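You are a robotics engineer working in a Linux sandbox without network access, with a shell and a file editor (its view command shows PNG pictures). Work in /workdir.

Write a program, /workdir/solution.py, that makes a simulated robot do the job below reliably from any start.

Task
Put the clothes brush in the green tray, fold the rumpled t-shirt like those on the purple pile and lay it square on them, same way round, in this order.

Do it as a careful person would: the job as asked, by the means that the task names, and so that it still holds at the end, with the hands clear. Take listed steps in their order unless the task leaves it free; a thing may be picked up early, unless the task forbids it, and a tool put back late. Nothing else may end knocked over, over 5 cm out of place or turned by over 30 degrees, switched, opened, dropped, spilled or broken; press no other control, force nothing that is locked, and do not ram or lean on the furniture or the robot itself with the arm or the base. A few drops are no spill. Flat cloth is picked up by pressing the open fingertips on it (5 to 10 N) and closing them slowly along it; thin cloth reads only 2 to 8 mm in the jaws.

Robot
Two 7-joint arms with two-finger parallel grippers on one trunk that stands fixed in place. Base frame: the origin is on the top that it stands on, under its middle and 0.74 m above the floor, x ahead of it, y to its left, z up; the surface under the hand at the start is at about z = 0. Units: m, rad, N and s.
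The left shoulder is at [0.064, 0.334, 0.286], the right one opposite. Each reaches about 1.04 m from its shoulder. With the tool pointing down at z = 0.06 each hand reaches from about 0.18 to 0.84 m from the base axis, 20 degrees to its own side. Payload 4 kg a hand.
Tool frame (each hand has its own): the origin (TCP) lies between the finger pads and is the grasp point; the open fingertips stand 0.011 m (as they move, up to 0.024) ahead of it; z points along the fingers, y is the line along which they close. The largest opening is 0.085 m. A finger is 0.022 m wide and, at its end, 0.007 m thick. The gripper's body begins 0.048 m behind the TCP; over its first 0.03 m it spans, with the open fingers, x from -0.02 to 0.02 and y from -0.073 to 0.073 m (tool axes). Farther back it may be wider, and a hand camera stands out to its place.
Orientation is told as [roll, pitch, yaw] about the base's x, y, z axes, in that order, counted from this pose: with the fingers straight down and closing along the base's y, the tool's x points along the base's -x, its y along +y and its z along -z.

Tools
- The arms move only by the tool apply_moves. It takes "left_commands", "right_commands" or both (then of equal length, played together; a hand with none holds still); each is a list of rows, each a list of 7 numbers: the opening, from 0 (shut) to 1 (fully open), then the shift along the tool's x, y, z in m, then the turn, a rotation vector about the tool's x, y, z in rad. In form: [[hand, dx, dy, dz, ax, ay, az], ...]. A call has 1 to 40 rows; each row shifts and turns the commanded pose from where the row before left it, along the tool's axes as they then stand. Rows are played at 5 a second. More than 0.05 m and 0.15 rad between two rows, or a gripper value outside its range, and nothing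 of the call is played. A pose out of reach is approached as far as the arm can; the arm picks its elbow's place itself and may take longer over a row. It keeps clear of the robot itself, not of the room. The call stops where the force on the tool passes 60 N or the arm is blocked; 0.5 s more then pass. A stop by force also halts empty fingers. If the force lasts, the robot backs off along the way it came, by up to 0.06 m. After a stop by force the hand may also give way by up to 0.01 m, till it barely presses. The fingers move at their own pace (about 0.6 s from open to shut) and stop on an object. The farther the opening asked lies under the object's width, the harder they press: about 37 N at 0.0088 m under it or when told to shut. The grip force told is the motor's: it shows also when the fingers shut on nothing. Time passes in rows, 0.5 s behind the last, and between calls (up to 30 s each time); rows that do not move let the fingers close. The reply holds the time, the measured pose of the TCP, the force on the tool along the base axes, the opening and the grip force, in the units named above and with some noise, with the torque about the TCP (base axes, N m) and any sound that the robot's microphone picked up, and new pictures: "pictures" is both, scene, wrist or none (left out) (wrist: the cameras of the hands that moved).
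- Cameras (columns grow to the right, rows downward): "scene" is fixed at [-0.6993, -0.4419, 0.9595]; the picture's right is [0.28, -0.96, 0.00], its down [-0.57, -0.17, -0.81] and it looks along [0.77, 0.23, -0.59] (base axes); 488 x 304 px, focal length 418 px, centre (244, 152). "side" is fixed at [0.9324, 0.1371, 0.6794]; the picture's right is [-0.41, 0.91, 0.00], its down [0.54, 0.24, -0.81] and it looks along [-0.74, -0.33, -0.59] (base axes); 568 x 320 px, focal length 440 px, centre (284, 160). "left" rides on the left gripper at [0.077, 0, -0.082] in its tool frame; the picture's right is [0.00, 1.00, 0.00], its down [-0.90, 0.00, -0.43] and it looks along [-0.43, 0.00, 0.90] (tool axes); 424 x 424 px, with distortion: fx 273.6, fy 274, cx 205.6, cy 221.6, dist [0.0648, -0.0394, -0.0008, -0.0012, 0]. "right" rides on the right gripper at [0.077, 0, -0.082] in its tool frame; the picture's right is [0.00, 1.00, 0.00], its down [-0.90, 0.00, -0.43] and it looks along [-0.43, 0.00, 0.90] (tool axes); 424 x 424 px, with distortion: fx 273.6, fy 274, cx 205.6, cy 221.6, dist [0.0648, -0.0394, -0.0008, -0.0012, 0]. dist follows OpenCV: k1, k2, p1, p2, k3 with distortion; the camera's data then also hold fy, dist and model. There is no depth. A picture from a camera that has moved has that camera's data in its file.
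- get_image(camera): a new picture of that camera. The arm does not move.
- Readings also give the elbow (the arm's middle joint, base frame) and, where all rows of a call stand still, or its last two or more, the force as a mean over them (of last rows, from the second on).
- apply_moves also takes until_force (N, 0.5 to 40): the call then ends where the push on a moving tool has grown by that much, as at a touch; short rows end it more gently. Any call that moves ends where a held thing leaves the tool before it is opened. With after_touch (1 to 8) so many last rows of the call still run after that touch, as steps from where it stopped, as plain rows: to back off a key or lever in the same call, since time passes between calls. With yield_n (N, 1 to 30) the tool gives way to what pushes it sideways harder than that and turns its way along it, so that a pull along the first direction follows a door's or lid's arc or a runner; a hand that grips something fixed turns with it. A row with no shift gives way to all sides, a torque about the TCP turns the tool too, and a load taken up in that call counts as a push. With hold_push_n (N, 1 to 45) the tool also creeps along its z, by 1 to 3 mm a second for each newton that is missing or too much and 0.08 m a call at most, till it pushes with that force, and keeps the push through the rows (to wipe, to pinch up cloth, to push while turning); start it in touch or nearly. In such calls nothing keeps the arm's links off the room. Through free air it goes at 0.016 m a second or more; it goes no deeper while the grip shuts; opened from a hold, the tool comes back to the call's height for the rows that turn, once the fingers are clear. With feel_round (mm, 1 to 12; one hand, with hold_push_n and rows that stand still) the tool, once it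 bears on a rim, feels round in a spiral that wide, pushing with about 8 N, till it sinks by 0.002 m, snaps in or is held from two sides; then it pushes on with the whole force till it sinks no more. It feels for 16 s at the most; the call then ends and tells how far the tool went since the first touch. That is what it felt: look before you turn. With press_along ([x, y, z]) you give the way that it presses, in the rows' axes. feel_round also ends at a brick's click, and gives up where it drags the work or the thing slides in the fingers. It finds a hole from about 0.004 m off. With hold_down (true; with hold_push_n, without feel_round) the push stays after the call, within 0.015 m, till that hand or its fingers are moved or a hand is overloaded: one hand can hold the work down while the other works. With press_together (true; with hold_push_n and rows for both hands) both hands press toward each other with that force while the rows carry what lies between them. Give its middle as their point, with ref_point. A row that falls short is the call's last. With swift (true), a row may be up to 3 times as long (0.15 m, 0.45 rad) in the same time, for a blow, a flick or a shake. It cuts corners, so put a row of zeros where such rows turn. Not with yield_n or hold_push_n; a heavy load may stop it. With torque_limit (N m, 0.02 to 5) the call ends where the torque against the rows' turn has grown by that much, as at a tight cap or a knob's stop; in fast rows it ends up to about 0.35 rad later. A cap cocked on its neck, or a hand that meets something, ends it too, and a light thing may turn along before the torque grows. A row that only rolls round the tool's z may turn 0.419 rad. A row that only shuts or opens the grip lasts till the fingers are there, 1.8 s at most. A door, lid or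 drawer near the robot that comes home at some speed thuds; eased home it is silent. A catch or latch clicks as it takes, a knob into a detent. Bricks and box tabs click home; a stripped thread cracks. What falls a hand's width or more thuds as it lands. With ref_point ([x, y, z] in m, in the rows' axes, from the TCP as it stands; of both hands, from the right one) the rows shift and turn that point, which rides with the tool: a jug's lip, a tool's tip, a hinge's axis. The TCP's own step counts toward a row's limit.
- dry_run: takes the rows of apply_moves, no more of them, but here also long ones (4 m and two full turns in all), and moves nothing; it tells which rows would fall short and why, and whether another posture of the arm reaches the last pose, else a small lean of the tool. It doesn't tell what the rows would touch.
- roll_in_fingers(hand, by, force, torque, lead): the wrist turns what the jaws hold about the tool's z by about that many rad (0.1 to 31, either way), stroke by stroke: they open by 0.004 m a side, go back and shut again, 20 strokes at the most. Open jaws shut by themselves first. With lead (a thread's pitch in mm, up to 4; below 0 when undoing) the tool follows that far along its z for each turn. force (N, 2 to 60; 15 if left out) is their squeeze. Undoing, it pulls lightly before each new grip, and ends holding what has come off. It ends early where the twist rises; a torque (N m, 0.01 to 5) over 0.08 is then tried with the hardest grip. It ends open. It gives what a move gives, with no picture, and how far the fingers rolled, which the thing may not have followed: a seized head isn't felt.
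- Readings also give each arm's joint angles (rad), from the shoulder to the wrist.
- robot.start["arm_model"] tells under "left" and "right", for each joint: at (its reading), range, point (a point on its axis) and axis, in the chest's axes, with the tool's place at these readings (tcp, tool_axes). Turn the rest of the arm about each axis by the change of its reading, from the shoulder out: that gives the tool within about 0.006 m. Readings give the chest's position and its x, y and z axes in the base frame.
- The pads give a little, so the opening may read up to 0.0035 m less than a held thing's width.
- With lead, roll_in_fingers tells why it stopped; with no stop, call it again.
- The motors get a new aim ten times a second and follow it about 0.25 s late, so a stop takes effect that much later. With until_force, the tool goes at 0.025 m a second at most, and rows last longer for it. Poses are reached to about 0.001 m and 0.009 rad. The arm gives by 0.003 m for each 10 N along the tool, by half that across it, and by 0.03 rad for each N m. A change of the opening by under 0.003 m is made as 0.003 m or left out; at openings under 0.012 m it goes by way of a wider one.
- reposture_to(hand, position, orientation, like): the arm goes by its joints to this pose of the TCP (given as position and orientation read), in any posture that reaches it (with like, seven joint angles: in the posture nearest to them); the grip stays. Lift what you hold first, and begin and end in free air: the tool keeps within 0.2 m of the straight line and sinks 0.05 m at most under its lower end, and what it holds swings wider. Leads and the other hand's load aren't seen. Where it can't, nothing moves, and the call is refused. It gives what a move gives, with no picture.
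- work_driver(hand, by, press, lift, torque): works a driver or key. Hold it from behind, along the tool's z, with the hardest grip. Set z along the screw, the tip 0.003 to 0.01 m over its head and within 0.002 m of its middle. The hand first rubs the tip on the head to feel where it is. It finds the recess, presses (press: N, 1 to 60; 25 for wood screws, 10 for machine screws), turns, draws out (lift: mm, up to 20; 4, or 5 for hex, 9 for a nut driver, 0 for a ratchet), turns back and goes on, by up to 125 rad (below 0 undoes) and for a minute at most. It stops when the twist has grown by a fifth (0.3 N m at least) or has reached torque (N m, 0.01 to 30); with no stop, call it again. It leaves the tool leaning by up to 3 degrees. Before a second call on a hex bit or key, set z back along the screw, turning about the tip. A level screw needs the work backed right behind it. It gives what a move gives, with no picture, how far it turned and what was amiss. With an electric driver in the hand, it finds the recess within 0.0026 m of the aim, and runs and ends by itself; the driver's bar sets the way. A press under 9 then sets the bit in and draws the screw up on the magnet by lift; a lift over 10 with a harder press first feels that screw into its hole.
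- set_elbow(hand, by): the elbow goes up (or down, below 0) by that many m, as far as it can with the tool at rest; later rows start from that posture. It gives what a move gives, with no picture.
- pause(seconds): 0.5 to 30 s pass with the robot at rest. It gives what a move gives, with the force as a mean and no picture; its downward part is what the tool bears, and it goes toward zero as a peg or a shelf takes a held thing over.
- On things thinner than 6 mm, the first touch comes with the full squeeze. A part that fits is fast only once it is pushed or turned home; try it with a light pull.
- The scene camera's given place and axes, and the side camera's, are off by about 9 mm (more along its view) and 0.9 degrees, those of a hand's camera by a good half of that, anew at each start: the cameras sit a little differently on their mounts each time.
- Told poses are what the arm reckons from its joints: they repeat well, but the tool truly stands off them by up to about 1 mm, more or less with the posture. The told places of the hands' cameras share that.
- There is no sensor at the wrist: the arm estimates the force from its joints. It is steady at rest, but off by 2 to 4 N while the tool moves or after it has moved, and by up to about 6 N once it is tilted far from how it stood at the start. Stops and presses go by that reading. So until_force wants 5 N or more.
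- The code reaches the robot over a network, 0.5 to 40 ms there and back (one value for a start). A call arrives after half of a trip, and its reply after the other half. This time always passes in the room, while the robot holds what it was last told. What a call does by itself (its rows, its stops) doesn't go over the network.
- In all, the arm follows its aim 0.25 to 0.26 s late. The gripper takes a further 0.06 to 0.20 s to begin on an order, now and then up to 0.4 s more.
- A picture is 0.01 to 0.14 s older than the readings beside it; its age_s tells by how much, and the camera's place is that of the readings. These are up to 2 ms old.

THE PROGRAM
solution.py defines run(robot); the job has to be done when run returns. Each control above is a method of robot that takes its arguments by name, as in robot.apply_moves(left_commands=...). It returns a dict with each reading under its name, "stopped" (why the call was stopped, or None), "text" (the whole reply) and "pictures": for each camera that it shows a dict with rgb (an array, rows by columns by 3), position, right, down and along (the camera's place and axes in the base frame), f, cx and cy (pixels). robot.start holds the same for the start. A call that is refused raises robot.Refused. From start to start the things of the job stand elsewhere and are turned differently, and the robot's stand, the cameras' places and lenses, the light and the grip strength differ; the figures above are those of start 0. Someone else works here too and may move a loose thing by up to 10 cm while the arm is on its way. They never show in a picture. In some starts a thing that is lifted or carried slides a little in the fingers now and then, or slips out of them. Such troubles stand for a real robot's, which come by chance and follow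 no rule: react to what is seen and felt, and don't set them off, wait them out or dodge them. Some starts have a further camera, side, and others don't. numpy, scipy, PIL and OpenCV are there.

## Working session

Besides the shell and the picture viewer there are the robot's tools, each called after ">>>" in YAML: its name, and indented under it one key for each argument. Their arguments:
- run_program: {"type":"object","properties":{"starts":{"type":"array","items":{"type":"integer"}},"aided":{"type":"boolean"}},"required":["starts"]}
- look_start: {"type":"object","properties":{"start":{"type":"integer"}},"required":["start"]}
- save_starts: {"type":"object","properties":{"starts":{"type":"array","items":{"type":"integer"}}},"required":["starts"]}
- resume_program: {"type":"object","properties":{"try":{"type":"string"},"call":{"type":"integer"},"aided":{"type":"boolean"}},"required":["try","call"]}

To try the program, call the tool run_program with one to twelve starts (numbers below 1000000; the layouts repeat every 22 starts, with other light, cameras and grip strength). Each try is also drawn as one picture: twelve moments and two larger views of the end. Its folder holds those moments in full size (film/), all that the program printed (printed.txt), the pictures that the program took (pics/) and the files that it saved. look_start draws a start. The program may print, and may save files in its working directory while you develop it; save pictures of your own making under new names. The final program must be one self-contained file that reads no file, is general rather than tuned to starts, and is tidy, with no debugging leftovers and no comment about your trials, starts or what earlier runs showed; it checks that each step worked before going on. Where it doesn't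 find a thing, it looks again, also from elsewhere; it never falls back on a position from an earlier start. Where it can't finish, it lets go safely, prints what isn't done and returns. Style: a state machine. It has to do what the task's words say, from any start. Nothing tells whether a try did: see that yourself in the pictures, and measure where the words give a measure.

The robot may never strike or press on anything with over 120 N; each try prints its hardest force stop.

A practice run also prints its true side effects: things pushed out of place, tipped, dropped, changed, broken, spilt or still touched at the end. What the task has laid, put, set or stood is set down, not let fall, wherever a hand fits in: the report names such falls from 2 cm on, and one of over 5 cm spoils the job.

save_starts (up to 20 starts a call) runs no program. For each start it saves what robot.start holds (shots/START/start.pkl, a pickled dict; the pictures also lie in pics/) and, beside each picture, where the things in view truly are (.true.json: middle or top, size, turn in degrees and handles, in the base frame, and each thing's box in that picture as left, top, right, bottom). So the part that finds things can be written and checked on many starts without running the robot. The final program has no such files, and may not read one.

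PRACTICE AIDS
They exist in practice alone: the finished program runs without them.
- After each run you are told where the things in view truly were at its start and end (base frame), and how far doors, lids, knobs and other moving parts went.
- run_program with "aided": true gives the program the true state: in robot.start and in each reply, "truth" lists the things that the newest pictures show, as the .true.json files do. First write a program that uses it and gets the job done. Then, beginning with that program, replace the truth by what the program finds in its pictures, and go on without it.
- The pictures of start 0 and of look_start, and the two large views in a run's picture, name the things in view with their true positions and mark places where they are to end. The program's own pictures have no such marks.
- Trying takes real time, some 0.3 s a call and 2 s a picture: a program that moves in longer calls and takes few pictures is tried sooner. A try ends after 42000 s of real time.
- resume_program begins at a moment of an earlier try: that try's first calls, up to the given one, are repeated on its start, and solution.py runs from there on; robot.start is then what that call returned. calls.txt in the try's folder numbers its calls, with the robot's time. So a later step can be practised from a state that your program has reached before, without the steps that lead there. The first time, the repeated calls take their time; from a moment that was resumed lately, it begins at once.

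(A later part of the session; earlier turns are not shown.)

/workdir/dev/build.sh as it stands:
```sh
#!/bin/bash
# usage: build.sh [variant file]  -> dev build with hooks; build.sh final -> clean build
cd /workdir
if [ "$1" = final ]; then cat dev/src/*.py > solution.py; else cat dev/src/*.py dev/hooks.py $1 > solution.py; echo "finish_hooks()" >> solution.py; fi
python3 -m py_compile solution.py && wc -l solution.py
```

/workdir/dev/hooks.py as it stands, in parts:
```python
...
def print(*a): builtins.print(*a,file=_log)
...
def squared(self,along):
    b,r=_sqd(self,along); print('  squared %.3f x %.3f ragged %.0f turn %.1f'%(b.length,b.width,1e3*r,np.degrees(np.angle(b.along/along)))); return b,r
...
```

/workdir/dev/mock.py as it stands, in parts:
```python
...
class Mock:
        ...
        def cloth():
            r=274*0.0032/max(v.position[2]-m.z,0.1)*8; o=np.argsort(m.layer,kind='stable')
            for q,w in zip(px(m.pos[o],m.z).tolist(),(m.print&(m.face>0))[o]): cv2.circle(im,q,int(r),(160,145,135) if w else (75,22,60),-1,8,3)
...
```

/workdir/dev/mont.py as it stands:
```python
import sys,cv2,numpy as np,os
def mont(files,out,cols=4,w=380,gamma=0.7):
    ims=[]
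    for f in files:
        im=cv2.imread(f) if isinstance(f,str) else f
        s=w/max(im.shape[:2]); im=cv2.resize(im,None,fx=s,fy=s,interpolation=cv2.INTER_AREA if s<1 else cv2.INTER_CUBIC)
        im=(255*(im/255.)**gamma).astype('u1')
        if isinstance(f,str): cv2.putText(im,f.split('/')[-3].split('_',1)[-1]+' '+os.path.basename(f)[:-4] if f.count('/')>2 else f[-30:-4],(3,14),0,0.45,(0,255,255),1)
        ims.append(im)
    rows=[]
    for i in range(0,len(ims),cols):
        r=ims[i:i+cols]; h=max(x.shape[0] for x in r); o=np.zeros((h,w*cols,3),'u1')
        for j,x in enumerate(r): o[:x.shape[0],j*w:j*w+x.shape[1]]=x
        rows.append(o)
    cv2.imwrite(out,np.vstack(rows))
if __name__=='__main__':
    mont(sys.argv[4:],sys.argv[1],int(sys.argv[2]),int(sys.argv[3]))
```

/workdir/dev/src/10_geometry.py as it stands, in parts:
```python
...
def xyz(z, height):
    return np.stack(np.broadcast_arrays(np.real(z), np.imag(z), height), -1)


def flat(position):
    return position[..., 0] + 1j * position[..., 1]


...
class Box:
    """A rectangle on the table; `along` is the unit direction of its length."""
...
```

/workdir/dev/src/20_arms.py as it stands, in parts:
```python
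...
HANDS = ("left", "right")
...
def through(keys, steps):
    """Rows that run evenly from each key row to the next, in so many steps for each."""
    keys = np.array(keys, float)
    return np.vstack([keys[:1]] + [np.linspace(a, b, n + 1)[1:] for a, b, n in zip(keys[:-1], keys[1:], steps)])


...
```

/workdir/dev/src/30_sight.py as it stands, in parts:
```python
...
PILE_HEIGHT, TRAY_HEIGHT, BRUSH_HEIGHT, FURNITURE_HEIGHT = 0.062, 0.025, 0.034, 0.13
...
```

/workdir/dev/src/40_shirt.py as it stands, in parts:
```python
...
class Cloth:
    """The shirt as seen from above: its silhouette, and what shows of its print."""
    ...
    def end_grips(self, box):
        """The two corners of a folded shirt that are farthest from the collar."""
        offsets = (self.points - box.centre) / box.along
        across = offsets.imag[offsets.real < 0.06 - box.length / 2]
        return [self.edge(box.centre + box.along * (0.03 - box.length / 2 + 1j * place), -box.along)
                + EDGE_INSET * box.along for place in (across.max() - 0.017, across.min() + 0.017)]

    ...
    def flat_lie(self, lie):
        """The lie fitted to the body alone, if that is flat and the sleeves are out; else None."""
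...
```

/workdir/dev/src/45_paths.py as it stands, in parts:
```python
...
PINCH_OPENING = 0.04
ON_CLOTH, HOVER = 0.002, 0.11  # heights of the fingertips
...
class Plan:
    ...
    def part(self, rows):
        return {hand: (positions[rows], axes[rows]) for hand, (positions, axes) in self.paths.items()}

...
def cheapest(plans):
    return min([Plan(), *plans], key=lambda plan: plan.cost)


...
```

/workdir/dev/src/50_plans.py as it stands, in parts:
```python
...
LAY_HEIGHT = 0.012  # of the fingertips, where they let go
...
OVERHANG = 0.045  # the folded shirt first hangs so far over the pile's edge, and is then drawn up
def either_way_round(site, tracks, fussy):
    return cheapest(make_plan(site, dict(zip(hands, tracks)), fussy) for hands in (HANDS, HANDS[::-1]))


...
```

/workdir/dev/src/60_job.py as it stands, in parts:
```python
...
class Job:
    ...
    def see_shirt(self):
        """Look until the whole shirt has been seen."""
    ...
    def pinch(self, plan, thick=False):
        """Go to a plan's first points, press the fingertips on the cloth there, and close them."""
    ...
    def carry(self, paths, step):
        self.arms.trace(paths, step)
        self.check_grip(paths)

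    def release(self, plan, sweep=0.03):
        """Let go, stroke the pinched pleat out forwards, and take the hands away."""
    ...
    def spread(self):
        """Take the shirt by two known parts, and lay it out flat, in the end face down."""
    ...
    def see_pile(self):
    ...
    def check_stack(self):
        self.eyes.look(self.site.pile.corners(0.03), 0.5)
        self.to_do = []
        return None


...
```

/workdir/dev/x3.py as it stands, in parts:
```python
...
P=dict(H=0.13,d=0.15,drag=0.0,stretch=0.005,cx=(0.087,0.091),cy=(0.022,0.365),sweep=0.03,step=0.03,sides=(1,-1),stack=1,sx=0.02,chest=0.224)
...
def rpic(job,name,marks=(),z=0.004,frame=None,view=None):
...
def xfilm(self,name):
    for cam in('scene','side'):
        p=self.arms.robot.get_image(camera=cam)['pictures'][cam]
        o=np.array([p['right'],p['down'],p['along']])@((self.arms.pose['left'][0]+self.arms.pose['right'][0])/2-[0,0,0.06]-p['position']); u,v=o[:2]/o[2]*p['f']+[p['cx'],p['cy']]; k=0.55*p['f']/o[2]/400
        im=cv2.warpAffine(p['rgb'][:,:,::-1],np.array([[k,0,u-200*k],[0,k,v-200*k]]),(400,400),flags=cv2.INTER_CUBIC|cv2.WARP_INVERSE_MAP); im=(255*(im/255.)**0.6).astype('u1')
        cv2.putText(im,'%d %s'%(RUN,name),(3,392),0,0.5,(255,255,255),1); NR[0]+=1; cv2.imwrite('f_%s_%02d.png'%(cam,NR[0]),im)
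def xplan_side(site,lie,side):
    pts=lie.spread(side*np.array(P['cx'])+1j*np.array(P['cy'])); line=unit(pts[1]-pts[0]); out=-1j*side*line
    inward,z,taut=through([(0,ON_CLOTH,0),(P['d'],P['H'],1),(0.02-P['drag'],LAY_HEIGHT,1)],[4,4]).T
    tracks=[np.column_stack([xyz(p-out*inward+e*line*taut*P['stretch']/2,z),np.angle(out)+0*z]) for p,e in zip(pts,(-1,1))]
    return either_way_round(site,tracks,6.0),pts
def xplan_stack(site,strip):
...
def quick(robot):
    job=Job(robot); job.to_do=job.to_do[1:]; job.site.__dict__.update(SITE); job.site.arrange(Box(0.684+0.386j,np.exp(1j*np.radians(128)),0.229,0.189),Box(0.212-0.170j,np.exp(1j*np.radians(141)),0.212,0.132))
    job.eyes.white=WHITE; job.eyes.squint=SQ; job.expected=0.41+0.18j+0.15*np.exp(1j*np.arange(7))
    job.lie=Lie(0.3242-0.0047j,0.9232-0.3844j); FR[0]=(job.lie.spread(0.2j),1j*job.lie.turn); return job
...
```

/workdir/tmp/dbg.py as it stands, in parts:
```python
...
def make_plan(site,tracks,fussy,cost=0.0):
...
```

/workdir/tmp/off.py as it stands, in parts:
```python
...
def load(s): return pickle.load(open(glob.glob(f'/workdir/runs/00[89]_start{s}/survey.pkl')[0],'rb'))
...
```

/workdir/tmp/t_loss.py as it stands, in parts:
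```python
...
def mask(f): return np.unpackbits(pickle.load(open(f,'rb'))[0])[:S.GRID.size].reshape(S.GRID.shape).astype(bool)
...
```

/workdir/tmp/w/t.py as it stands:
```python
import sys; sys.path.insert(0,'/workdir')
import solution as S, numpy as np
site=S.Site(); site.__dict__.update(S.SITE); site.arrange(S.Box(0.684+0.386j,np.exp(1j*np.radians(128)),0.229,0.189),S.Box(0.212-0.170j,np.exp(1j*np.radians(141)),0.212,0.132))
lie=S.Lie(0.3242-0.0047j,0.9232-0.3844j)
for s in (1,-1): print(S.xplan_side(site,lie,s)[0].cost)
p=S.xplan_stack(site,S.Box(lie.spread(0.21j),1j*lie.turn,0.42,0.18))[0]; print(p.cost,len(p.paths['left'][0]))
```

View /workdir/tmp/a.png

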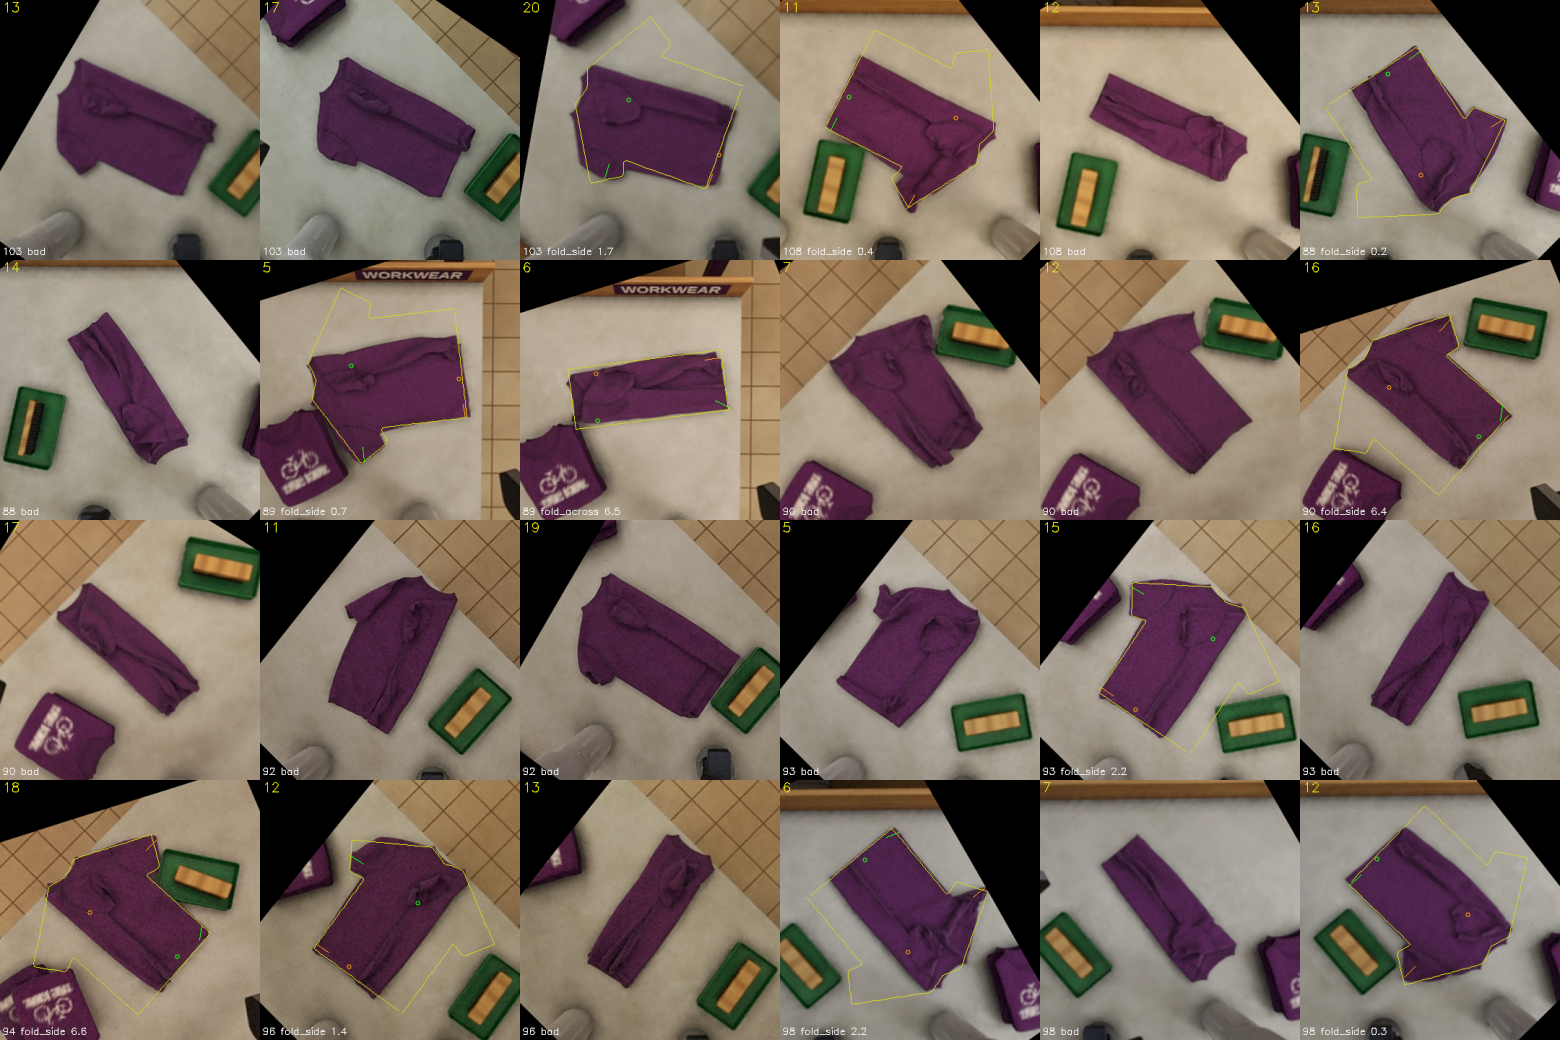

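```bash
cd /workdir && cat > dev/x4.py <<'EOF'
P.update(drag=0.022,cx=(0.091,0.088),zh=0.08,zd=0.1,zlow=0.035,zend=-0.215,zx=0.02,half=1,hsweep=0.03)
def xplan_roll(site,strip):
    up=strip.along; start=strip.centre+up*(strip.length/2-P['chest']); half=strip.width/2-P['zx']
    y,z=through([(0,ON_CLOTH),(P['zd'],P['zh']),(P['zd']-P['zh']+P['zlow']-0.01,P['zlow']),(P['zend']+0.03,P['zlow']),(P['zend'],LAY_HEIGHT+0.004)],[3,2,5,1]).T
    tracks=[np.column_stack([xyz(start+up*(y+1j*s*half),z),np.angle(up)+0*z]) for s in(1,-1)]
    return either_way_round(site,tracks,6.0),[flat(t[k]) for t in tracks for k in(0,-1)]
def xplan_transfer(site, cloth, packet):
    pile, outward = site.pile, -packet.along
    offsets = (np.array(cloth.end_grips(packet)) - packet.centre) / outward
    lead = offsets.real.mean()
    start, end, hang = packet.centre + lead * outward, pile.centre - lead * pile.along, packet.length / 2 + lead
    top, brink, low = PILE_HEIGHT + hang + 0.03, PILE_HEIGHT + hang - OVERHANG, PILE_HEIGHT + 0.022
    keys = [(start, 0.001, 0, 0, 0), (start - 0.5 * hang * outward, 0.6 * hang, 0, 0.35, 0.004),
            (start - 0.8 * hang * outward, top, 0, 0.5, 0.004), (end + (hang + 0.035) * pile.along, top, 1, 0.5, 0.004),
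            (end + (hang + 0.035) * pile.along, brink + 0.005, 1, 0.5, 0.004),
            (end + (hang - 0.02) * pile.along, brink, 1, 0.5, 0.004),
            (end + OVERHANG * pile.along, low + 0.006, 1, 0, 0.004), (end, low, 1, 0, 0)]
    x, y, height, share, pitch, slack = through([(point.real, point.imag, *rest) for point, *rest in keys],[2, 2, 6, 1, 1, 3, 2]).T
    plans = []
    for sides in (offsets, offsets[::-1]):
        line = 1j * np.sign(sides[0].imag)
        angle = np.angle(outward) + share * (np.angle(-line * pile.along / 1j) - np.angle(line * outward / 1j))
        tracks = {}
        for hand, offset in zip(HANDS, sides - lead):
            shift = offset.real * np.cos(np.pi * pitch) + 1j * (offset.imag - np.sign(offset.imag) * slack / 2)
            tracks[hand] = np.column_stack([xyz(x + 1j * y + shift * np.exp(1j * angle), height + offset.real * np.sin(np.pi * pitch)), angle])
        plans.append(make_plan(site, tracks, 4.0))
    return cheapest(plans)
def experiment(robot):
    job=quick(robot); job.see_shirt()
    try:
        if len(P['sides'])==2: job.lie=job.cloth.flat_lie(job.lie) or job.lie
        for side in P['sides']:
            plan,pts=xplan_side(job.site,job.lie,side); rpic(job,'side',pts); job.pinch(plan)
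            job.carry(plan.part(slice(2,6)),P['step']); job.carry(plan.part(slice(6,-1)),P['step']); job.release(plan,P['sweep']); job.see_shirt()
        if P['half']:
            strip,_=job.cloth.squared(1j*job.lie.turn); plan,pts=xplan_roll(job.site,strip); rpic(job,'strip',pts); job.pinch(plan)
            for a,b in((2,5),(5,10),(10,13)): job.carry(plan.part(slice(a,b)),P['step']); xfilm(job,'z%d'%b)
            job.release(plan,P['hsweep']); job.see_shirt()
        packet,_=job.cloth.squared(1j*job.lie.turn); rpic(job,'packet',job.cloth.end_grips(packet))
        if P['stack']:
            job.see_pile(); plan=xplan_transfer(job.site,job.cloth,packet); job.pinch(plan)
            for a,b in((2,6),(6,14),(14,19)): job.carry(plan.part(slice(a,b)),P['step']); xfilm(job,str(b))
            job.release(plan,0); job.check_stack()
    except Setback as e: print('setback',e); xfilm(job,'fail')
run=experiment
EOF
cat dev/x3.py dev/x4.py > tmp/x.py; dev/build.sh tmp/x.py && cd tmp/w && cat >> t.py <<'EOF'
p=S.xplan_roll(site,S.Box(lie.spread(0.21j),1j*lie.turn,0.42,0.18))[0]; print(p.cost,len(p.paths['left'][0]))
b=S.Box(lie.spread(0.08j),1j*lie.turn,0.225,0.18); p=S.xplan_transfer(site,S.Cloth(b.mask()),b); print(p.cost,len(p.paths['left'][0]))
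EOF
python3 t.py
```

```text
2067 solution.py
0.23653650283042155
0.40525758159256714
2.318565466570705 20
0.7567119568304531 14
1.6404717623201783 20
```

>>> resume_program:
  try: "010_start81"
  call: 95

```text
start 81: the program ran to its end; ended at 339 s after 81 calls; force stops 0; side effects: ww tee is still touched; picture: runs/023_start81/film.png
truly, at the start (base frame, m): clothes brush middle [0.678, 0.387, 0.079], turned 50.0 degrees; green tray top [0.209, -0.172, 0.004], turned 51.0 degrees; small t-shirt middle [0.348, 0.197, 0.026], its own corners (two of the hem, then the upper outer ends) [[0.342, 0.215, 0.001], [0.316, 0.154, 0.001], [0.299, 0.115, 0.005], [0.368, 0.294, 0.001]], the middle of its top edge [0.255, 0.129, 0.001], 24% lying open; folded school t-shirt middle [0.687, 0.389, 0.052], turned 38.0 degrees; folded school t-shirt middle [0.694, 0.399, 0.031], turned 39.0 degrees; green tray middle [0.209, -0.172, 0.013], turned 51.0 degrees; folded school t-shirt middle [0.688, 0.401, 0.01], turned 36.0 degrees
truly, at the end (base frame, m): clothes brush middle [0.24, -0.129, 0.021], turned 60.0 degrees; green tray top [0.232, -0.144, 0.004], turned 59.0 degrees; small t-shirt middle [0.316, 0.019, 0.013], its own corners (two of the hem, then the upper outer ends) [[0.358, -0.083, 0.044], [0.226, -0.061, 0.002], [0.356, 0.074, 0.012], [0.365, 0.065, 0.001]], the middle of its top edge [0.379, 0.151, 0.002], 36% lying open; green tray middle [0.232, -0.144, 0.013], turned 59.0 degrees
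```

```bash
cd /workdir && awk '/picture 3/{f=1} f' runs/023_start81/log.txt | grep -v repost | sed 's/ dq\[[^]]*\]//g' | cut -c1-190 | tail -32; cd runs/023_start81; python3 /workdir/dev/mont.py /workdir/tmp/a.png 4 380 r_*.png f_side_*.png f_scene_0[46].png
```

```text
picture 3  0.6
   t268.4 +1.1 r1 n1 l [0.470 0.175 0.133] F[0 1 1] w40.2 r [0.293 0.192 0.132] F[1 -0 1] w40.6  
   t269.6 +1.2 r1 n3 l [0.463 0.152 0.053] F[0 -1 0] w39.8 r [0.300 0.215 0.053] F[-0 -0 2] w40.6  
   t270.8 +1.2 r8 n3 l [0.463 0.152 0.026] F[-1 2 10] w40.2 r [0.301 0.216 0.027] F[-0 -0 8] w41.0  
   t277.8 +7.0 r86 n5 l [0.464 0.152 0.028] F[2 1 6] w8.2 r [0.301 0.216 0.029] F[1 1 7] w6.6  
   t279.3 +1.5 r16 n5 l [0.498 0.246 0.101] F[2 0 0] w7.4 r [0.335 0.305 0.100] F[-1 -1 1] w6.2  
   t281.5 +2.2 r28 n8 l [0.429 0.065 0.056] F[2 1 0] w7.0 r [0.265 0.128 0.057] F[0 2 0] w6.2  
   t283.1 +1.6 r21 n5 l [0.385 -0.048 0.038] F[3 3 3] w7.4 r [0.220 0.015 0.038] F[1 3 4] w6.6  
   t284.4 +1.3 r17 n1 l [0.385 -0.049 0.037] F[2 0 5] w23.8 r [0.220 0.014 0.037] F[-0 1 4] w23.8  
   t285.3 +0.9 r13 n2 l [0.374 -0.076 0.040] F[1 1 2] w23.8 r [0.209 -0.014 0.041] F[1 2 -0] w23.8  
   t286.6 +1.3 r8 n3 l [0.385 -0.048 0.147] F[2 2 0] w23.8 r [0.199 0.009 0.147] F[-1 -1 0] w23.8  
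   t299.4 +1.3 r1 n1 l [0.312 0.208 0.559] F[3 2 3] w85.0  
shirt area 0.0582 box 0.294 x 0.217 print 0.0000 views 1 (0.320,0.025)
  squared 0.286 x 0.214 ragged 5 turn 3.3
   t303.0 +0.7 r1 n1 l [0.545 0.380 0.399] F[4 -0 1] w85.0  
  pile (0.690,0.393) 135 tray (0.212,-0.170)
  plan left (0.365,-0.120) -> (0.839,0.367) lean 0.36 max 0.57 end 0.43 cost 2.18
  plan right (0.195,-0.058) -> (0.708,0.238) lean 0.12 max 0.98 end 0.61 cost 2.18
picture 4  2.2
   t314.0 +1.2 r1 n1 l [0.413 -0.103 0.131] F[-1 2 3] w39.8 r [0.211 -0.076 0.131] F[1 0 2] w41.0  
   t315.5 +1.5 r1 n4 l [0.369 -0.121 0.054] F[0 4 3] w39.8 r [0.197 -0.058 0.053] F[-0 -0 1] w41.0  
   t316.7 +1.2 r7 n3 l [0.369 -0.121 0.027] F[-3 -0 8] w40.2 r [0.196 -0.059 0.028] F[-1 -2 18] w46.4  
   t338.0 +21.3 r292 n5 l [0.370 -0.121 0.029] F[0 2 5] w8.2 r [0.197 -0.058 0.031] F[-1 -0 19] w31.6  
   t339.1 +1.1 r22 n16 l [0.384 -0.077 0.076] F[-1 1 2] w4.7 r [0.212 -0.017 0.076] F[-0 -0 1] w0.0 miss 348 stopped in row 3 (right hand): the held thing left the tool
setback stopped in row 3 (right hand): the held thing left the tool; the commanded pose is now the measured one
```

View /workdir/tmp/a.png

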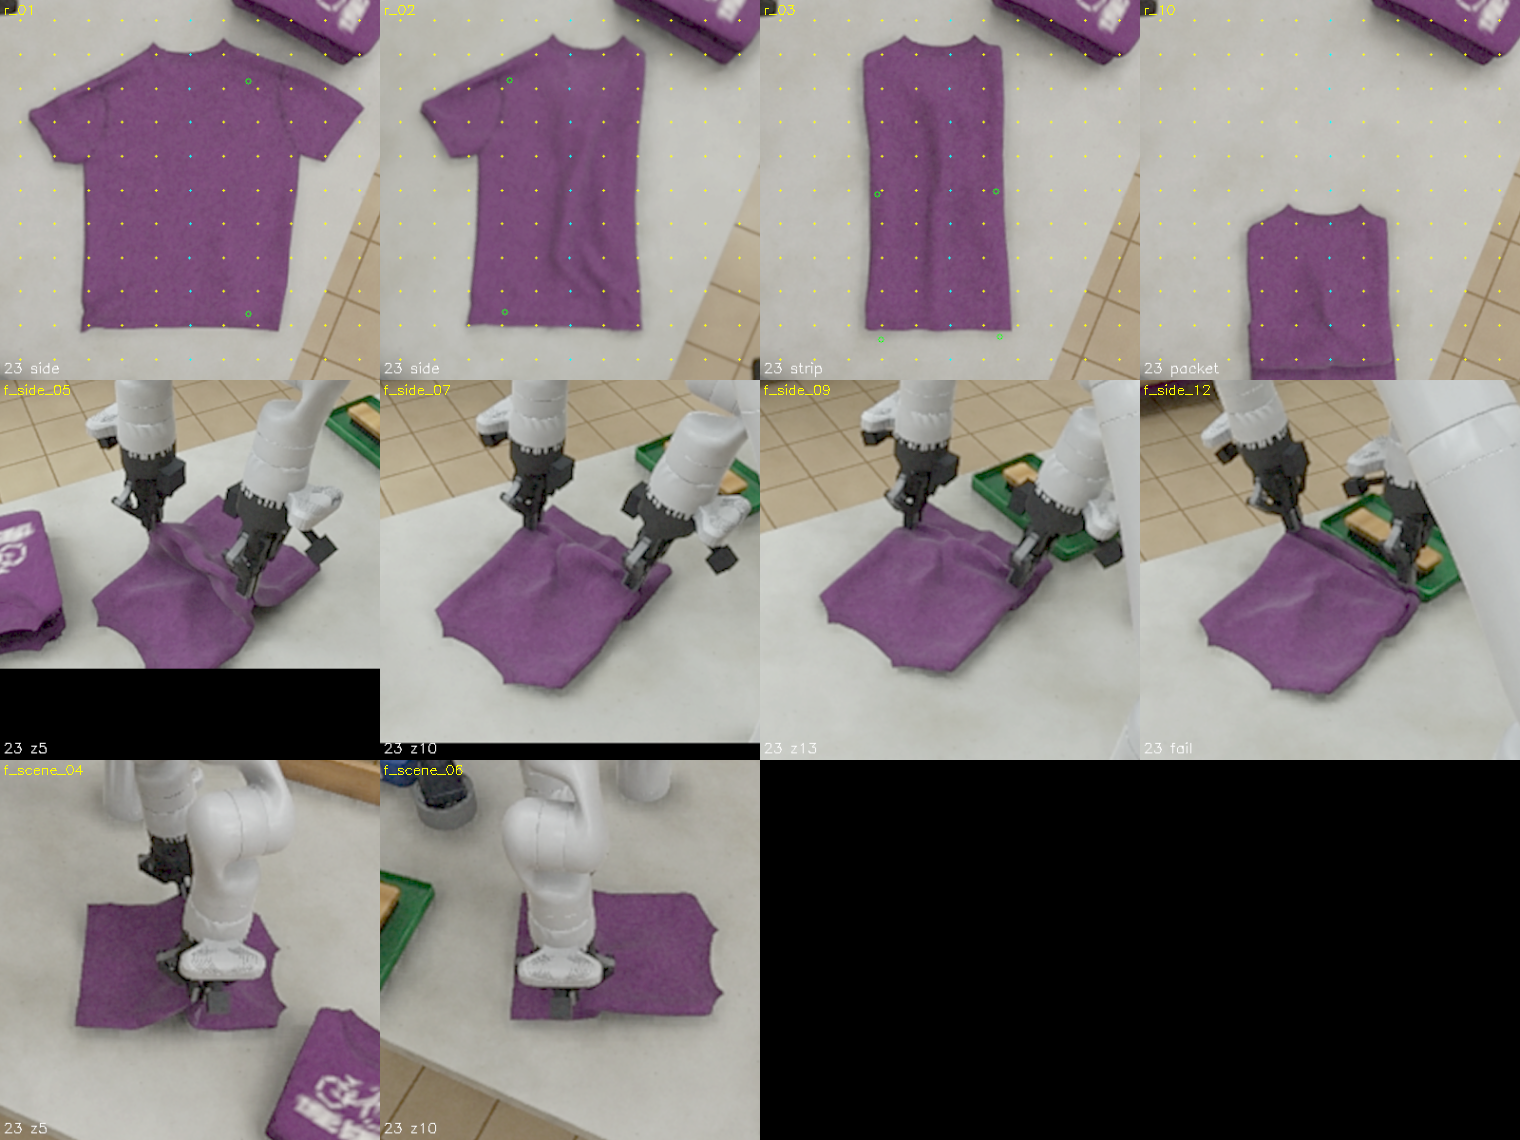

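```bash
cd /workdir
grep -n "" runs/023_start81/calls.txt | sed -n '1,3p;128,150p' | cut -c1-110; grep -B3 -A1 "picture 3" runs/023_start81/log.txt | cut -c1-120; grep -B8 "picture 3" runs/023_start81/log.txt | head -3 | cut -c1-120
```

```text
1:1 3.9 s apply_moves
2:2 3.9 s get_image
3:3 3.9 s get_image
128:128 242.0 s apply_moves
129:129 242.9 s apply_moves
130:130 244.2 s apply_moves
131:131 247.7 s reposture_to
132:132 251.1 s reposture_to
133:133 254.9 s reposture_to
134:134 256.2 s apply_moves
135:135 256.2 s get_image
136:136 260.4 s reposture_to
137:137 263.9 s reposture_to
138:138 267.3 s reposture_to
139:139 268.4 s apply_moves
140:140 268.4 s get_image
141:141 268.5 s get_image
142:142 269.6 s apply_moves
143:143 270.8 s apply_moves
144:144 277.8 s apply_moves
145:145 279.3 s apply_moves
146:146 279.4 s get_image
147:147 279.4 s get_image
148:148 281.5 s apply_moves
149:149 281.6 s get_image
150:150 281.6 s get_image
  squared 0.428 x 0.215 ragged 10 turn 2.0
  plan right (0.300,0.215) -> (0.220,0.014) lean 0.00 max 0.25 end 0.19 cost 0.62
  plan left (0.463,0.152) -> (0.385,-0.048) lean 0.00 max 0.00 end 0.00 cost 0.62
picture 3  0.6
   t260.4 r3 repost r [0.529 -0.294 0.333] dq 0.05 
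   t247.7 r3 repost r [0.454 -0.308 0.316] dq 0.08 
   t251.1 r3 repost r [0.222 -0.583 0.460] dq 0.02 
   t254.9 r3 repost l [0.312 0.208 0.559] dq 0.02 
```

```bash
cd /workdir && cat > dev/x5.py <<'EOF'
P.update(sx=0.028)
def experiment(robot):
    job=quick(robot); job.see_shirt()
    try:
        strip,_=job.cloth.squared(1j*job.lie.turn); job.see_pile(); plan,pts=xplan_stack(job.site,strip); rpic(job,'strip',pts)
        job.pinch(plan)
        for a,b in((2,6),(6,12),(12,14),(14,19)): job.carry(plan.part(slice(a,b)),P['step']); xfilm(job,str(b))
        job.release(plan,0); job.check_stack()
    except Setback as e: print('setback',e); xfilm(job,'fail')
run=experiment
EOF
cat dev/x3.py dev/x4.py dev/x5.py > tmp/x.py; dev/build.sh tmp/x.py
```

```text
2077 solution.py
```

>>> resume_program:
  try: "023_start81"
  call: 135

```text
start 81: the program ran to its end; ended at 307 s after 33 calls; force stops 0; side effects: none; picture: runs/024_start81/film.png
truly, at the start (base frame, m): clothes brush middle [0.678, 0.387, 0.079], turned 50.0 degrees; green tray top [0.209, -0.172, 0.004], turned 51.0 degrees; small t-shirt middle [0.348, 0.197, 0.026], its own corners (two of the hem, then the upper outer ends) [[0.342, 0.215, 0.001], [0.316, 0.154, 0.001], [0.299, 0.115, 0.005], [0.368, 0.294, 0.001]], the middle of its top edge [0.255, 0.129, 0.001], 24% lying open; folded school t-shirt middle [0.687, 0.389, 0.052], turned 38.0 degrees; folded school t-shirt middle [0.694, 0.399, 0.031], turned 39.0 degrees; green tray middle [0.209, -0.172, 0.013], turned 51.0 degrees; folded school t-shirt middle [0.688, 0.401, 0.01], turned 36.0 degrees
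truly, at the end (base frame, m): clothes brush middle [0.212, -0.171, 0.021], turned 51.0 degrees; green tray top [0.209, -0.172, 0.004], turned 51.0 degrees; small t-shirt middle [0.696, 0.393, 0.07], its own corners (two of the hem, then the upper outer ends) [[0.748, 0.508, 0.003], [0.583, 0.422, 0.073], [0.622, 0.423, 0.08], [0.707, 0.502, 0.068]], the middle of its top edge [0.63, 0.488, 0.066], 34% lying open; folded school t-shirt middle [0.687, 0.389, 0.052], turned 38.0 degrees; folded school t-shirt middle [0.694, 0.399, 0.031], turned 39.0 degrees; folded school t-shirt middle [0.688, 0.401, 0.01], turned 36.0 degrees
```

```bash
cd /workdir && awk '/picture 1/{f=1} f' runs/024_start81/log.txt | grep -v repost | sed 's/ dq\[[^]]*\]//g' | cut -c1-150 | tail -12; cd runs/024_start81; python3 /workdir/dev/mont.py /workdir/tmp/a.png 5 310 r_*.png f_side_*.png p_*after.png f_scene_*.png
```

```text
   t272.7 +1.2 r1 n1 l [0.479 0.159 0.132] F[-1 0 2] w40.2 r [0.299 0.189 0.132] F[1 0 1] w40.6  
   t273.9 +1.2 r1 n3 l [0.457 0.154 0.053] F[2 -0 1] w40.2 r [0.307 0.213 0.052] F[0 -0 3] w40.6  
   t275.0 +1.1 r11 n3 l [0.457 0.154 0.027] F[-1 1 10] w40.2 r [0.307 0.213 0.027] F[-1 -1 9] w41.0  
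   t282.3 +7.3 r139 n5 l [0.459 0.154 0.029] F[0 0 10] w8.2 r [0.308 0.214 0.029] F[-1 2 8] w6.2  
   t285.5 +3.2 r51 n13 l [0.516 0.308 0.317] F[-2 2 2] w4.3 r [0.364 0.359 0.315] F[-2 1 -0] w5.5  
   t288.9 +3.4 r52 n14 l [0.658 0.553 0.315] F[4 0 2] w4.3 r [0.528 0.454 0.311] F[-3 1 -0] w5.1  
   t291.2 +2.3 r44 n5 l [0.690 0.507 0.240] F[5 -0 1] w4.3 r [0.560 0.410 0.239] F[-3 2 1] w5.1  
   t294.0 +2.8 r66 n10 l [0.799 0.359 0.104] F[2 2 1] w4.3 r [0.667 0.263 0.104] F[-2 2 1] w5.1  
   t295.2 +1.2 r20 n1 l [0.799 0.359 0.105] F[2 0 0] w24.2 r [0.667 0.263 0.104] F[-2 1 1] w24.2  
   t296.5 +1.3 r17 n4 l [0.774 0.380 0.214] F[2 1 -0] w24.6 r [0.624 0.236 0.214] F[-2 1 1] w24.2  
== check_stack t 296.5
   t307.4 +1.3 r1 n1 l [0.544 0.379 0.399] F[4 2 2] w85.0  
```

View /workdir/tmp/a.png

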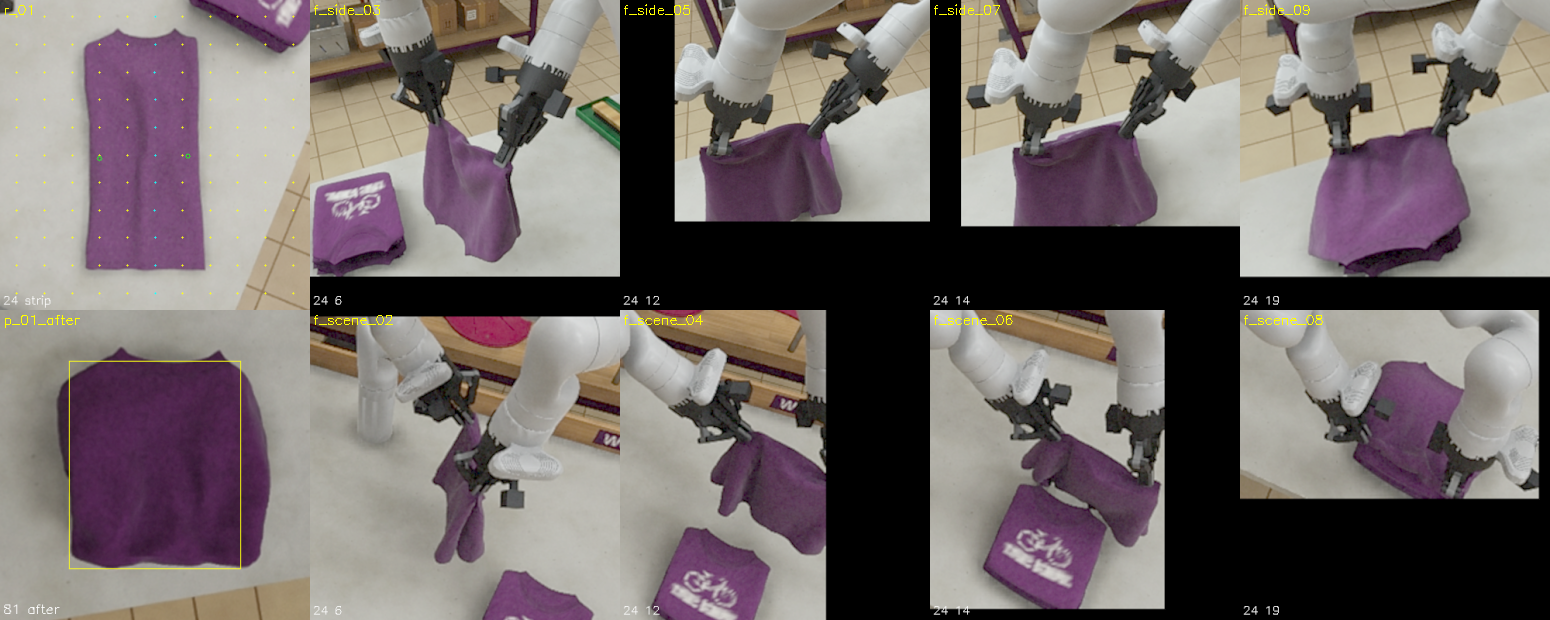

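```bash
cd /workdir
cat > dev/x6.py <<'EOF'
P.update(sx=0.024,cx=(0.064,0.078),drag=0.016,H=0.14,d=0.155,topen=0.052)
def experiment(robot):
    global PINCH_OPENING
    job=quick(robot); job.see_shirt()
    try:
        if len(P['sides'])==2: job.lie=job.cloth.flat_lie(job.lie) or job.lie
        for side in P['sides']:
            plan,pts=xplan_side(job.site,job.lie,side); rpic(job,'side',pts); job.pinch(plan)
            job.carry(plan.part(slice(2,6)),P['step']); job.carry(plan.part(slice(6,-1)),P['step']); job.release(plan,P['sweep']); job.see_shirt()
        strip,_=job.cloth.squared(1j*job.lie.turn); o=(job.cloth.points-strip.centre)/strip.along; strip.width=np.ptp(o.imag[np.abs(o.real+0.014)<0.02])+0.004
        job.see_pile(); plan,pts=xplan_stack(job.site,strip); rpic(job,'strip',pts); PINCH_OPENING=P['topen']
        job.pinch(plan); job.carry(plan.part(slice(2,-1)),0.04)
        job.release(plan,0); job.check_stack()
    except Setback as e: print('setback',e); xfilm(job,'fail')
run=experiment
EOF
cat dev/x3.py dev/x4.py dev/x6.py > tmp/x.py; dev/build.sh tmp/x.py
```

```text
2082 solution.py
```

>>> resume_program:
  try: "010_start81"
  call: 95

```text
start 81: the program ran to its end; ended at 311 s after 60 calls; force stops 0; side effects: none; picture: runs/025_start81/film.png
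truly, at the start (base frame, m): clothes brush middle [0.678, 0.387, 0.079], turned 50.0 degrees; green tray top [0.209, -0.172, 0.004], turned 51.0 degrees; small t-shirt middle [0.348, 0.197, 0.026], its own corners (two of the hem, then the upper outer ends) [[0.342, 0.215, 0.001], [0.316, 0.154, 0.001], [0.299, 0.115, 0.005], [0.368, 0.294, 0.001]], the middle of its top edge [0.255, 0.129, 0.001], 24% lying open; folded school t-shirt middle [0.687, 0.389, 0.052], turned 38.0 degrees; folded school t-shirt middle [0.694, 0.399, 0.031], turned 39.0 degrees; green tray middle [0.209, -0.172, 0.013], turned 51.0 degrees; folded school t-shirt middle [0.688, 0.401, 0.01], turned 36.0 degrees
truly, at the end (base frame, m): clothes brush middle [0.212, -0.171, 0.021], turned 51.0 degrees; green tray top [0.209, -0.172, 0.004], turned 51.0 degrees; small t-shirt middle [0.716, 0.393, 0.072], its own corners (two of the hem, then the upper outer ends) [[0.724, 0.511, 0.016], [0.642, 0.417, 0.074], [0.685, 0.446, 0.076], [0.672, 0.49, 0.064]], the middle of its top edge [0.631, 0.47, 0.064], 29% lying open; folded school t-shirt middle [0.687, 0.389, 0.052], turned 38.0 degrees; folded school t-shirt middle [0.694, 0.399, 0.031], turned 39.0 degrees; folded school t-shirt middle [0.688, 0.401, 0.01], turned 36.0 degrees
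```

```bash
cd /workdir && awk '/picture 3/{f=1} f' runs/025_start81/log.txt | grep -v repost | sed 's/ dq\[[^]]*\]//g' | cut -c1-150 | tail -9; grep -E "squared|pile" runs/025_start81/log.txt; cd runs/025_start81; python3 /workdir/dev/mont.py /workdir/tmp/a.png 5 310 r_0[23].png p_*before.png p_*after.png f_*after.png
```

```text
   t278.2 +1.2 r1 n1 l [0.493 0.170 0.131] F[0 2 3] w51.9 r [0.336 0.174 0.132] F[-1 -0 1] w52.3  
   t279.6 +1.4 r1 n4 l [0.448 0.153 0.054] F[-0 0 2] w51.9 r [0.343 0.196 0.052] F[0 0 1] w52.3  
   t280.7 +1.1 r11 n3 l [0.449 0.151 0.026] F[-1 2 5] w52.3 r [0.343 0.197 0.025] F[-1 0 6] w52.6  
   t288.6 +7.9 r167 n5 l [0.450 0.152 0.029] F[-0 0 9] w5.9 r [0.344 0.198 0.029] F[0 1 7] w6.6  
   t296.4 +7.8 r157 n36 l [0.790 0.358 0.104] F[2 0 2] w5.1 r [0.702 0.286 0.101] F[-2 2 0] w4.7  
   t297.5 +1.1 r31 n1 l [0.790 0.357 0.103] F[4 0 2] w24.2 r [0.702 0.285 0.101] F[-1 1 1] w24.2  
   t298.9 +1.4 r23 n4 l [0.755 0.337 0.214] F[2 0 0] w24.2 r [0.626 0.242 0.211] F[-2 2 1] w24.2  
== check_stack t 298.9
   t311.2 +1.3 r1 n1 l [0.544 0.379 0.400] F[3 -2 1] w85.0  
  pile (0.684,0.386) 128 tray (0.212,-0.170)
  squared 0.426 x 0.176 ragged 7 turn -0.2
  pile (0.692,0.392) 132 tray (0.212,-0.170)[ WARN:0@0.044] global loadsave.cpp:275 findDecoder imread_('f_*after.png'): can't open/read file: check file path/integrity
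Traceback (most recent call last):
  File "/workdir/dev/mont.py", line 17, in <module>
    mont(sys.argv[4:],sys.argv[1],int(sys.argv[2]),int(sys.argv[3]))
    ~~~~^^^^^^^^^^^^^^^^^^^^^^^^^^^^^^^^^^^^^^^^^^^^^^^^^^^^^^^^^^^^
  File "/workdir/dev/mont.py", line 6, in mont
    s=w/max(im.shape[:2]); im=cv2.resize(im,None,fx=s,fy=s,interpolation=cv2.INTER_AREA if s<1 else cv2.INTER_CUBIC)
            ^^^^^^^^
AttributeError: 'NoneType' object has no attribute 'shape'
```

View /workdir/tmp/a.png

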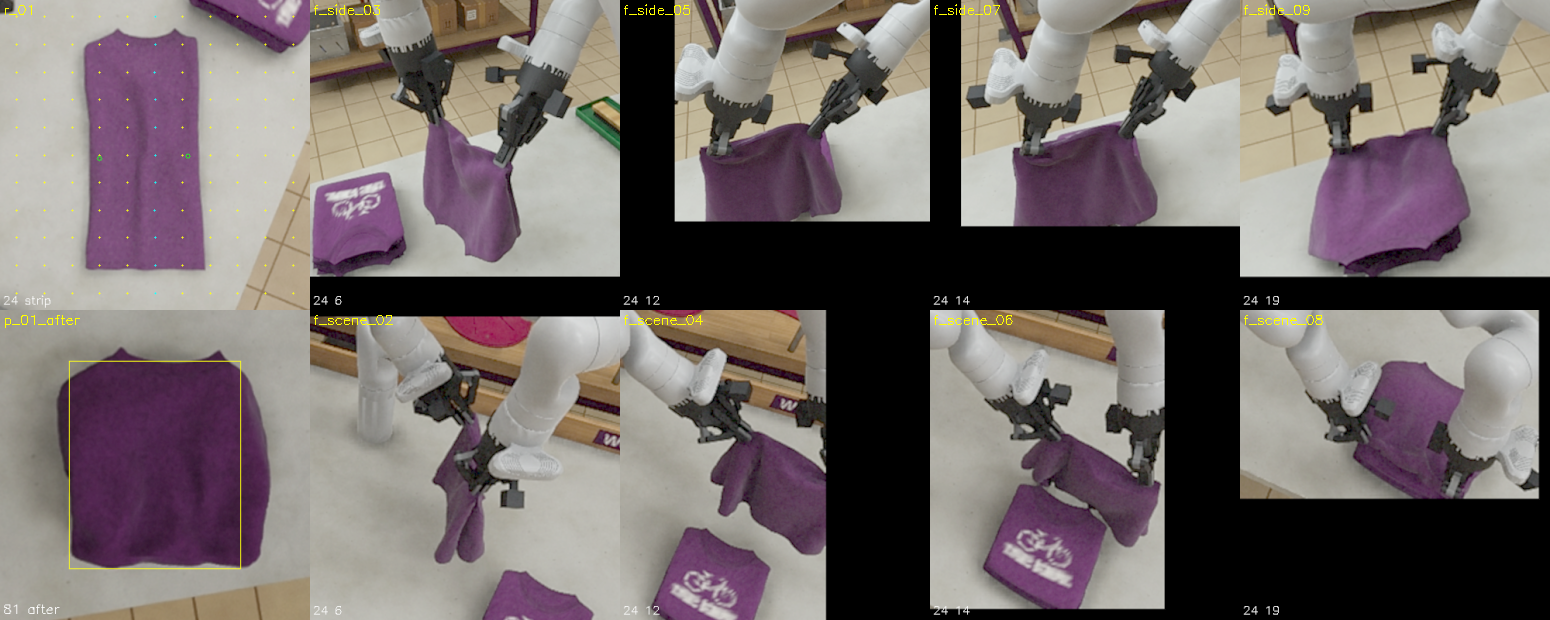

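```bash
cd /workdir/runs/025_start81; python3 /workdir/dev/mont.py /workdir/tmp/a.png 4 330 r_0[23].png p_*before.png p_*after.png; ls film
```

```text
00_181s.png
01_193s.png
02_204s.png
03_216s.png
04_229s.png
05_243s.png
06_243s.png
07_256s.png
08_270s.png
09_289s.png
10_308s.png
11_311s.png
```

View /workdir/tmp/a.png

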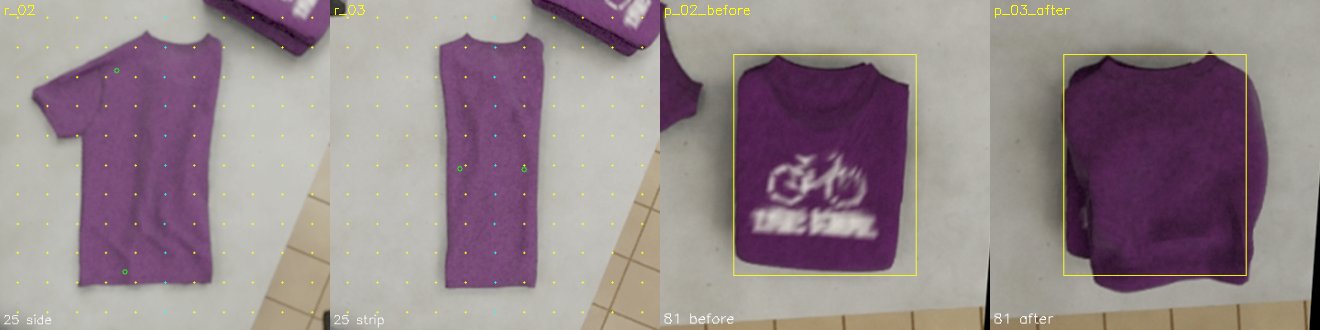

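```bash
cd /workdir
f=$(ls shots/0/pics/*scene*.true.json shots/0/*scene*.true.json 2>/dev/null | head -1); python3 -c "
import json,sys
d=json.load(open('$f')); d=d if isinstance(d,list) else d.get('things',d)
print([t for t in d if 'small' in str(t)])" | cut -c1-700; grep -n "get_image" runs/025_start81/calls.txt | tail -8; grep -B7 "squared" runs/025_start81/log.txt | cut -c1-80
```

```text
[{'name': 'small t-shirt', 'centre': [0.141, -0.14, 0.026], 'corners': [[0.028, -0.11, 0.006], [0.083, -0.222, 0.031], [0.245, -0.225, 0.007], [0.169, -0.029, 0.008]], 'top_z': 0.073, 'own_corners': [[0.159, -0.145, 0.001], [0.122, -0.09, 0.001], [0.098, -0.055, 0.005], [0.211, -0.21, 0.001]], 'lies_open': 0.24, 'neck': [0.134, -0.025, 0.001], 'box': [186, 202, 269, 253]}]
117:117 221.9 s get_image
121:121 230.3 s get_image
122:122 230.4 s get_image
135:135 260.9 s get_image
138:138 265.3 s get_image
143:143 278.2 s get_image
144:144 278.2 s get_image
155:155 311.2 s get_image
   t246.9 +1.1 r12 n2 l [0.365 0.372 0.037] F[1 -1 2] w24.6 dq[-0.1 0.2 -0.2] r 
   t248.8 +1.9 r9 n3 l [0.392 0.362 0.142] F[0 1 2] w24.6 dq[-0.2 0.3 -0.1] r [0
   t252.3 r4 repost r [0.456 -0.323 0.316] dq 0.05 
   t255.8 r3 repost r [0.222 -0.582 0.460] dq 0.02 
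   t259.6 r4 repost l [0.312 0.208 0.559] dq 0.02 
   t260.9 +1.3 r1 n1 l [0.312 0.208 0.559] F[2 1 0] w85.0 dq[0.0 -0.0 -0.0]  
shirt area 0.0676 box 0.430 x 0.179 print 0.0000 views 1 (0.400,0.189)
  squared 0.426 x 0.176 ragged 7 turn -0.2
```

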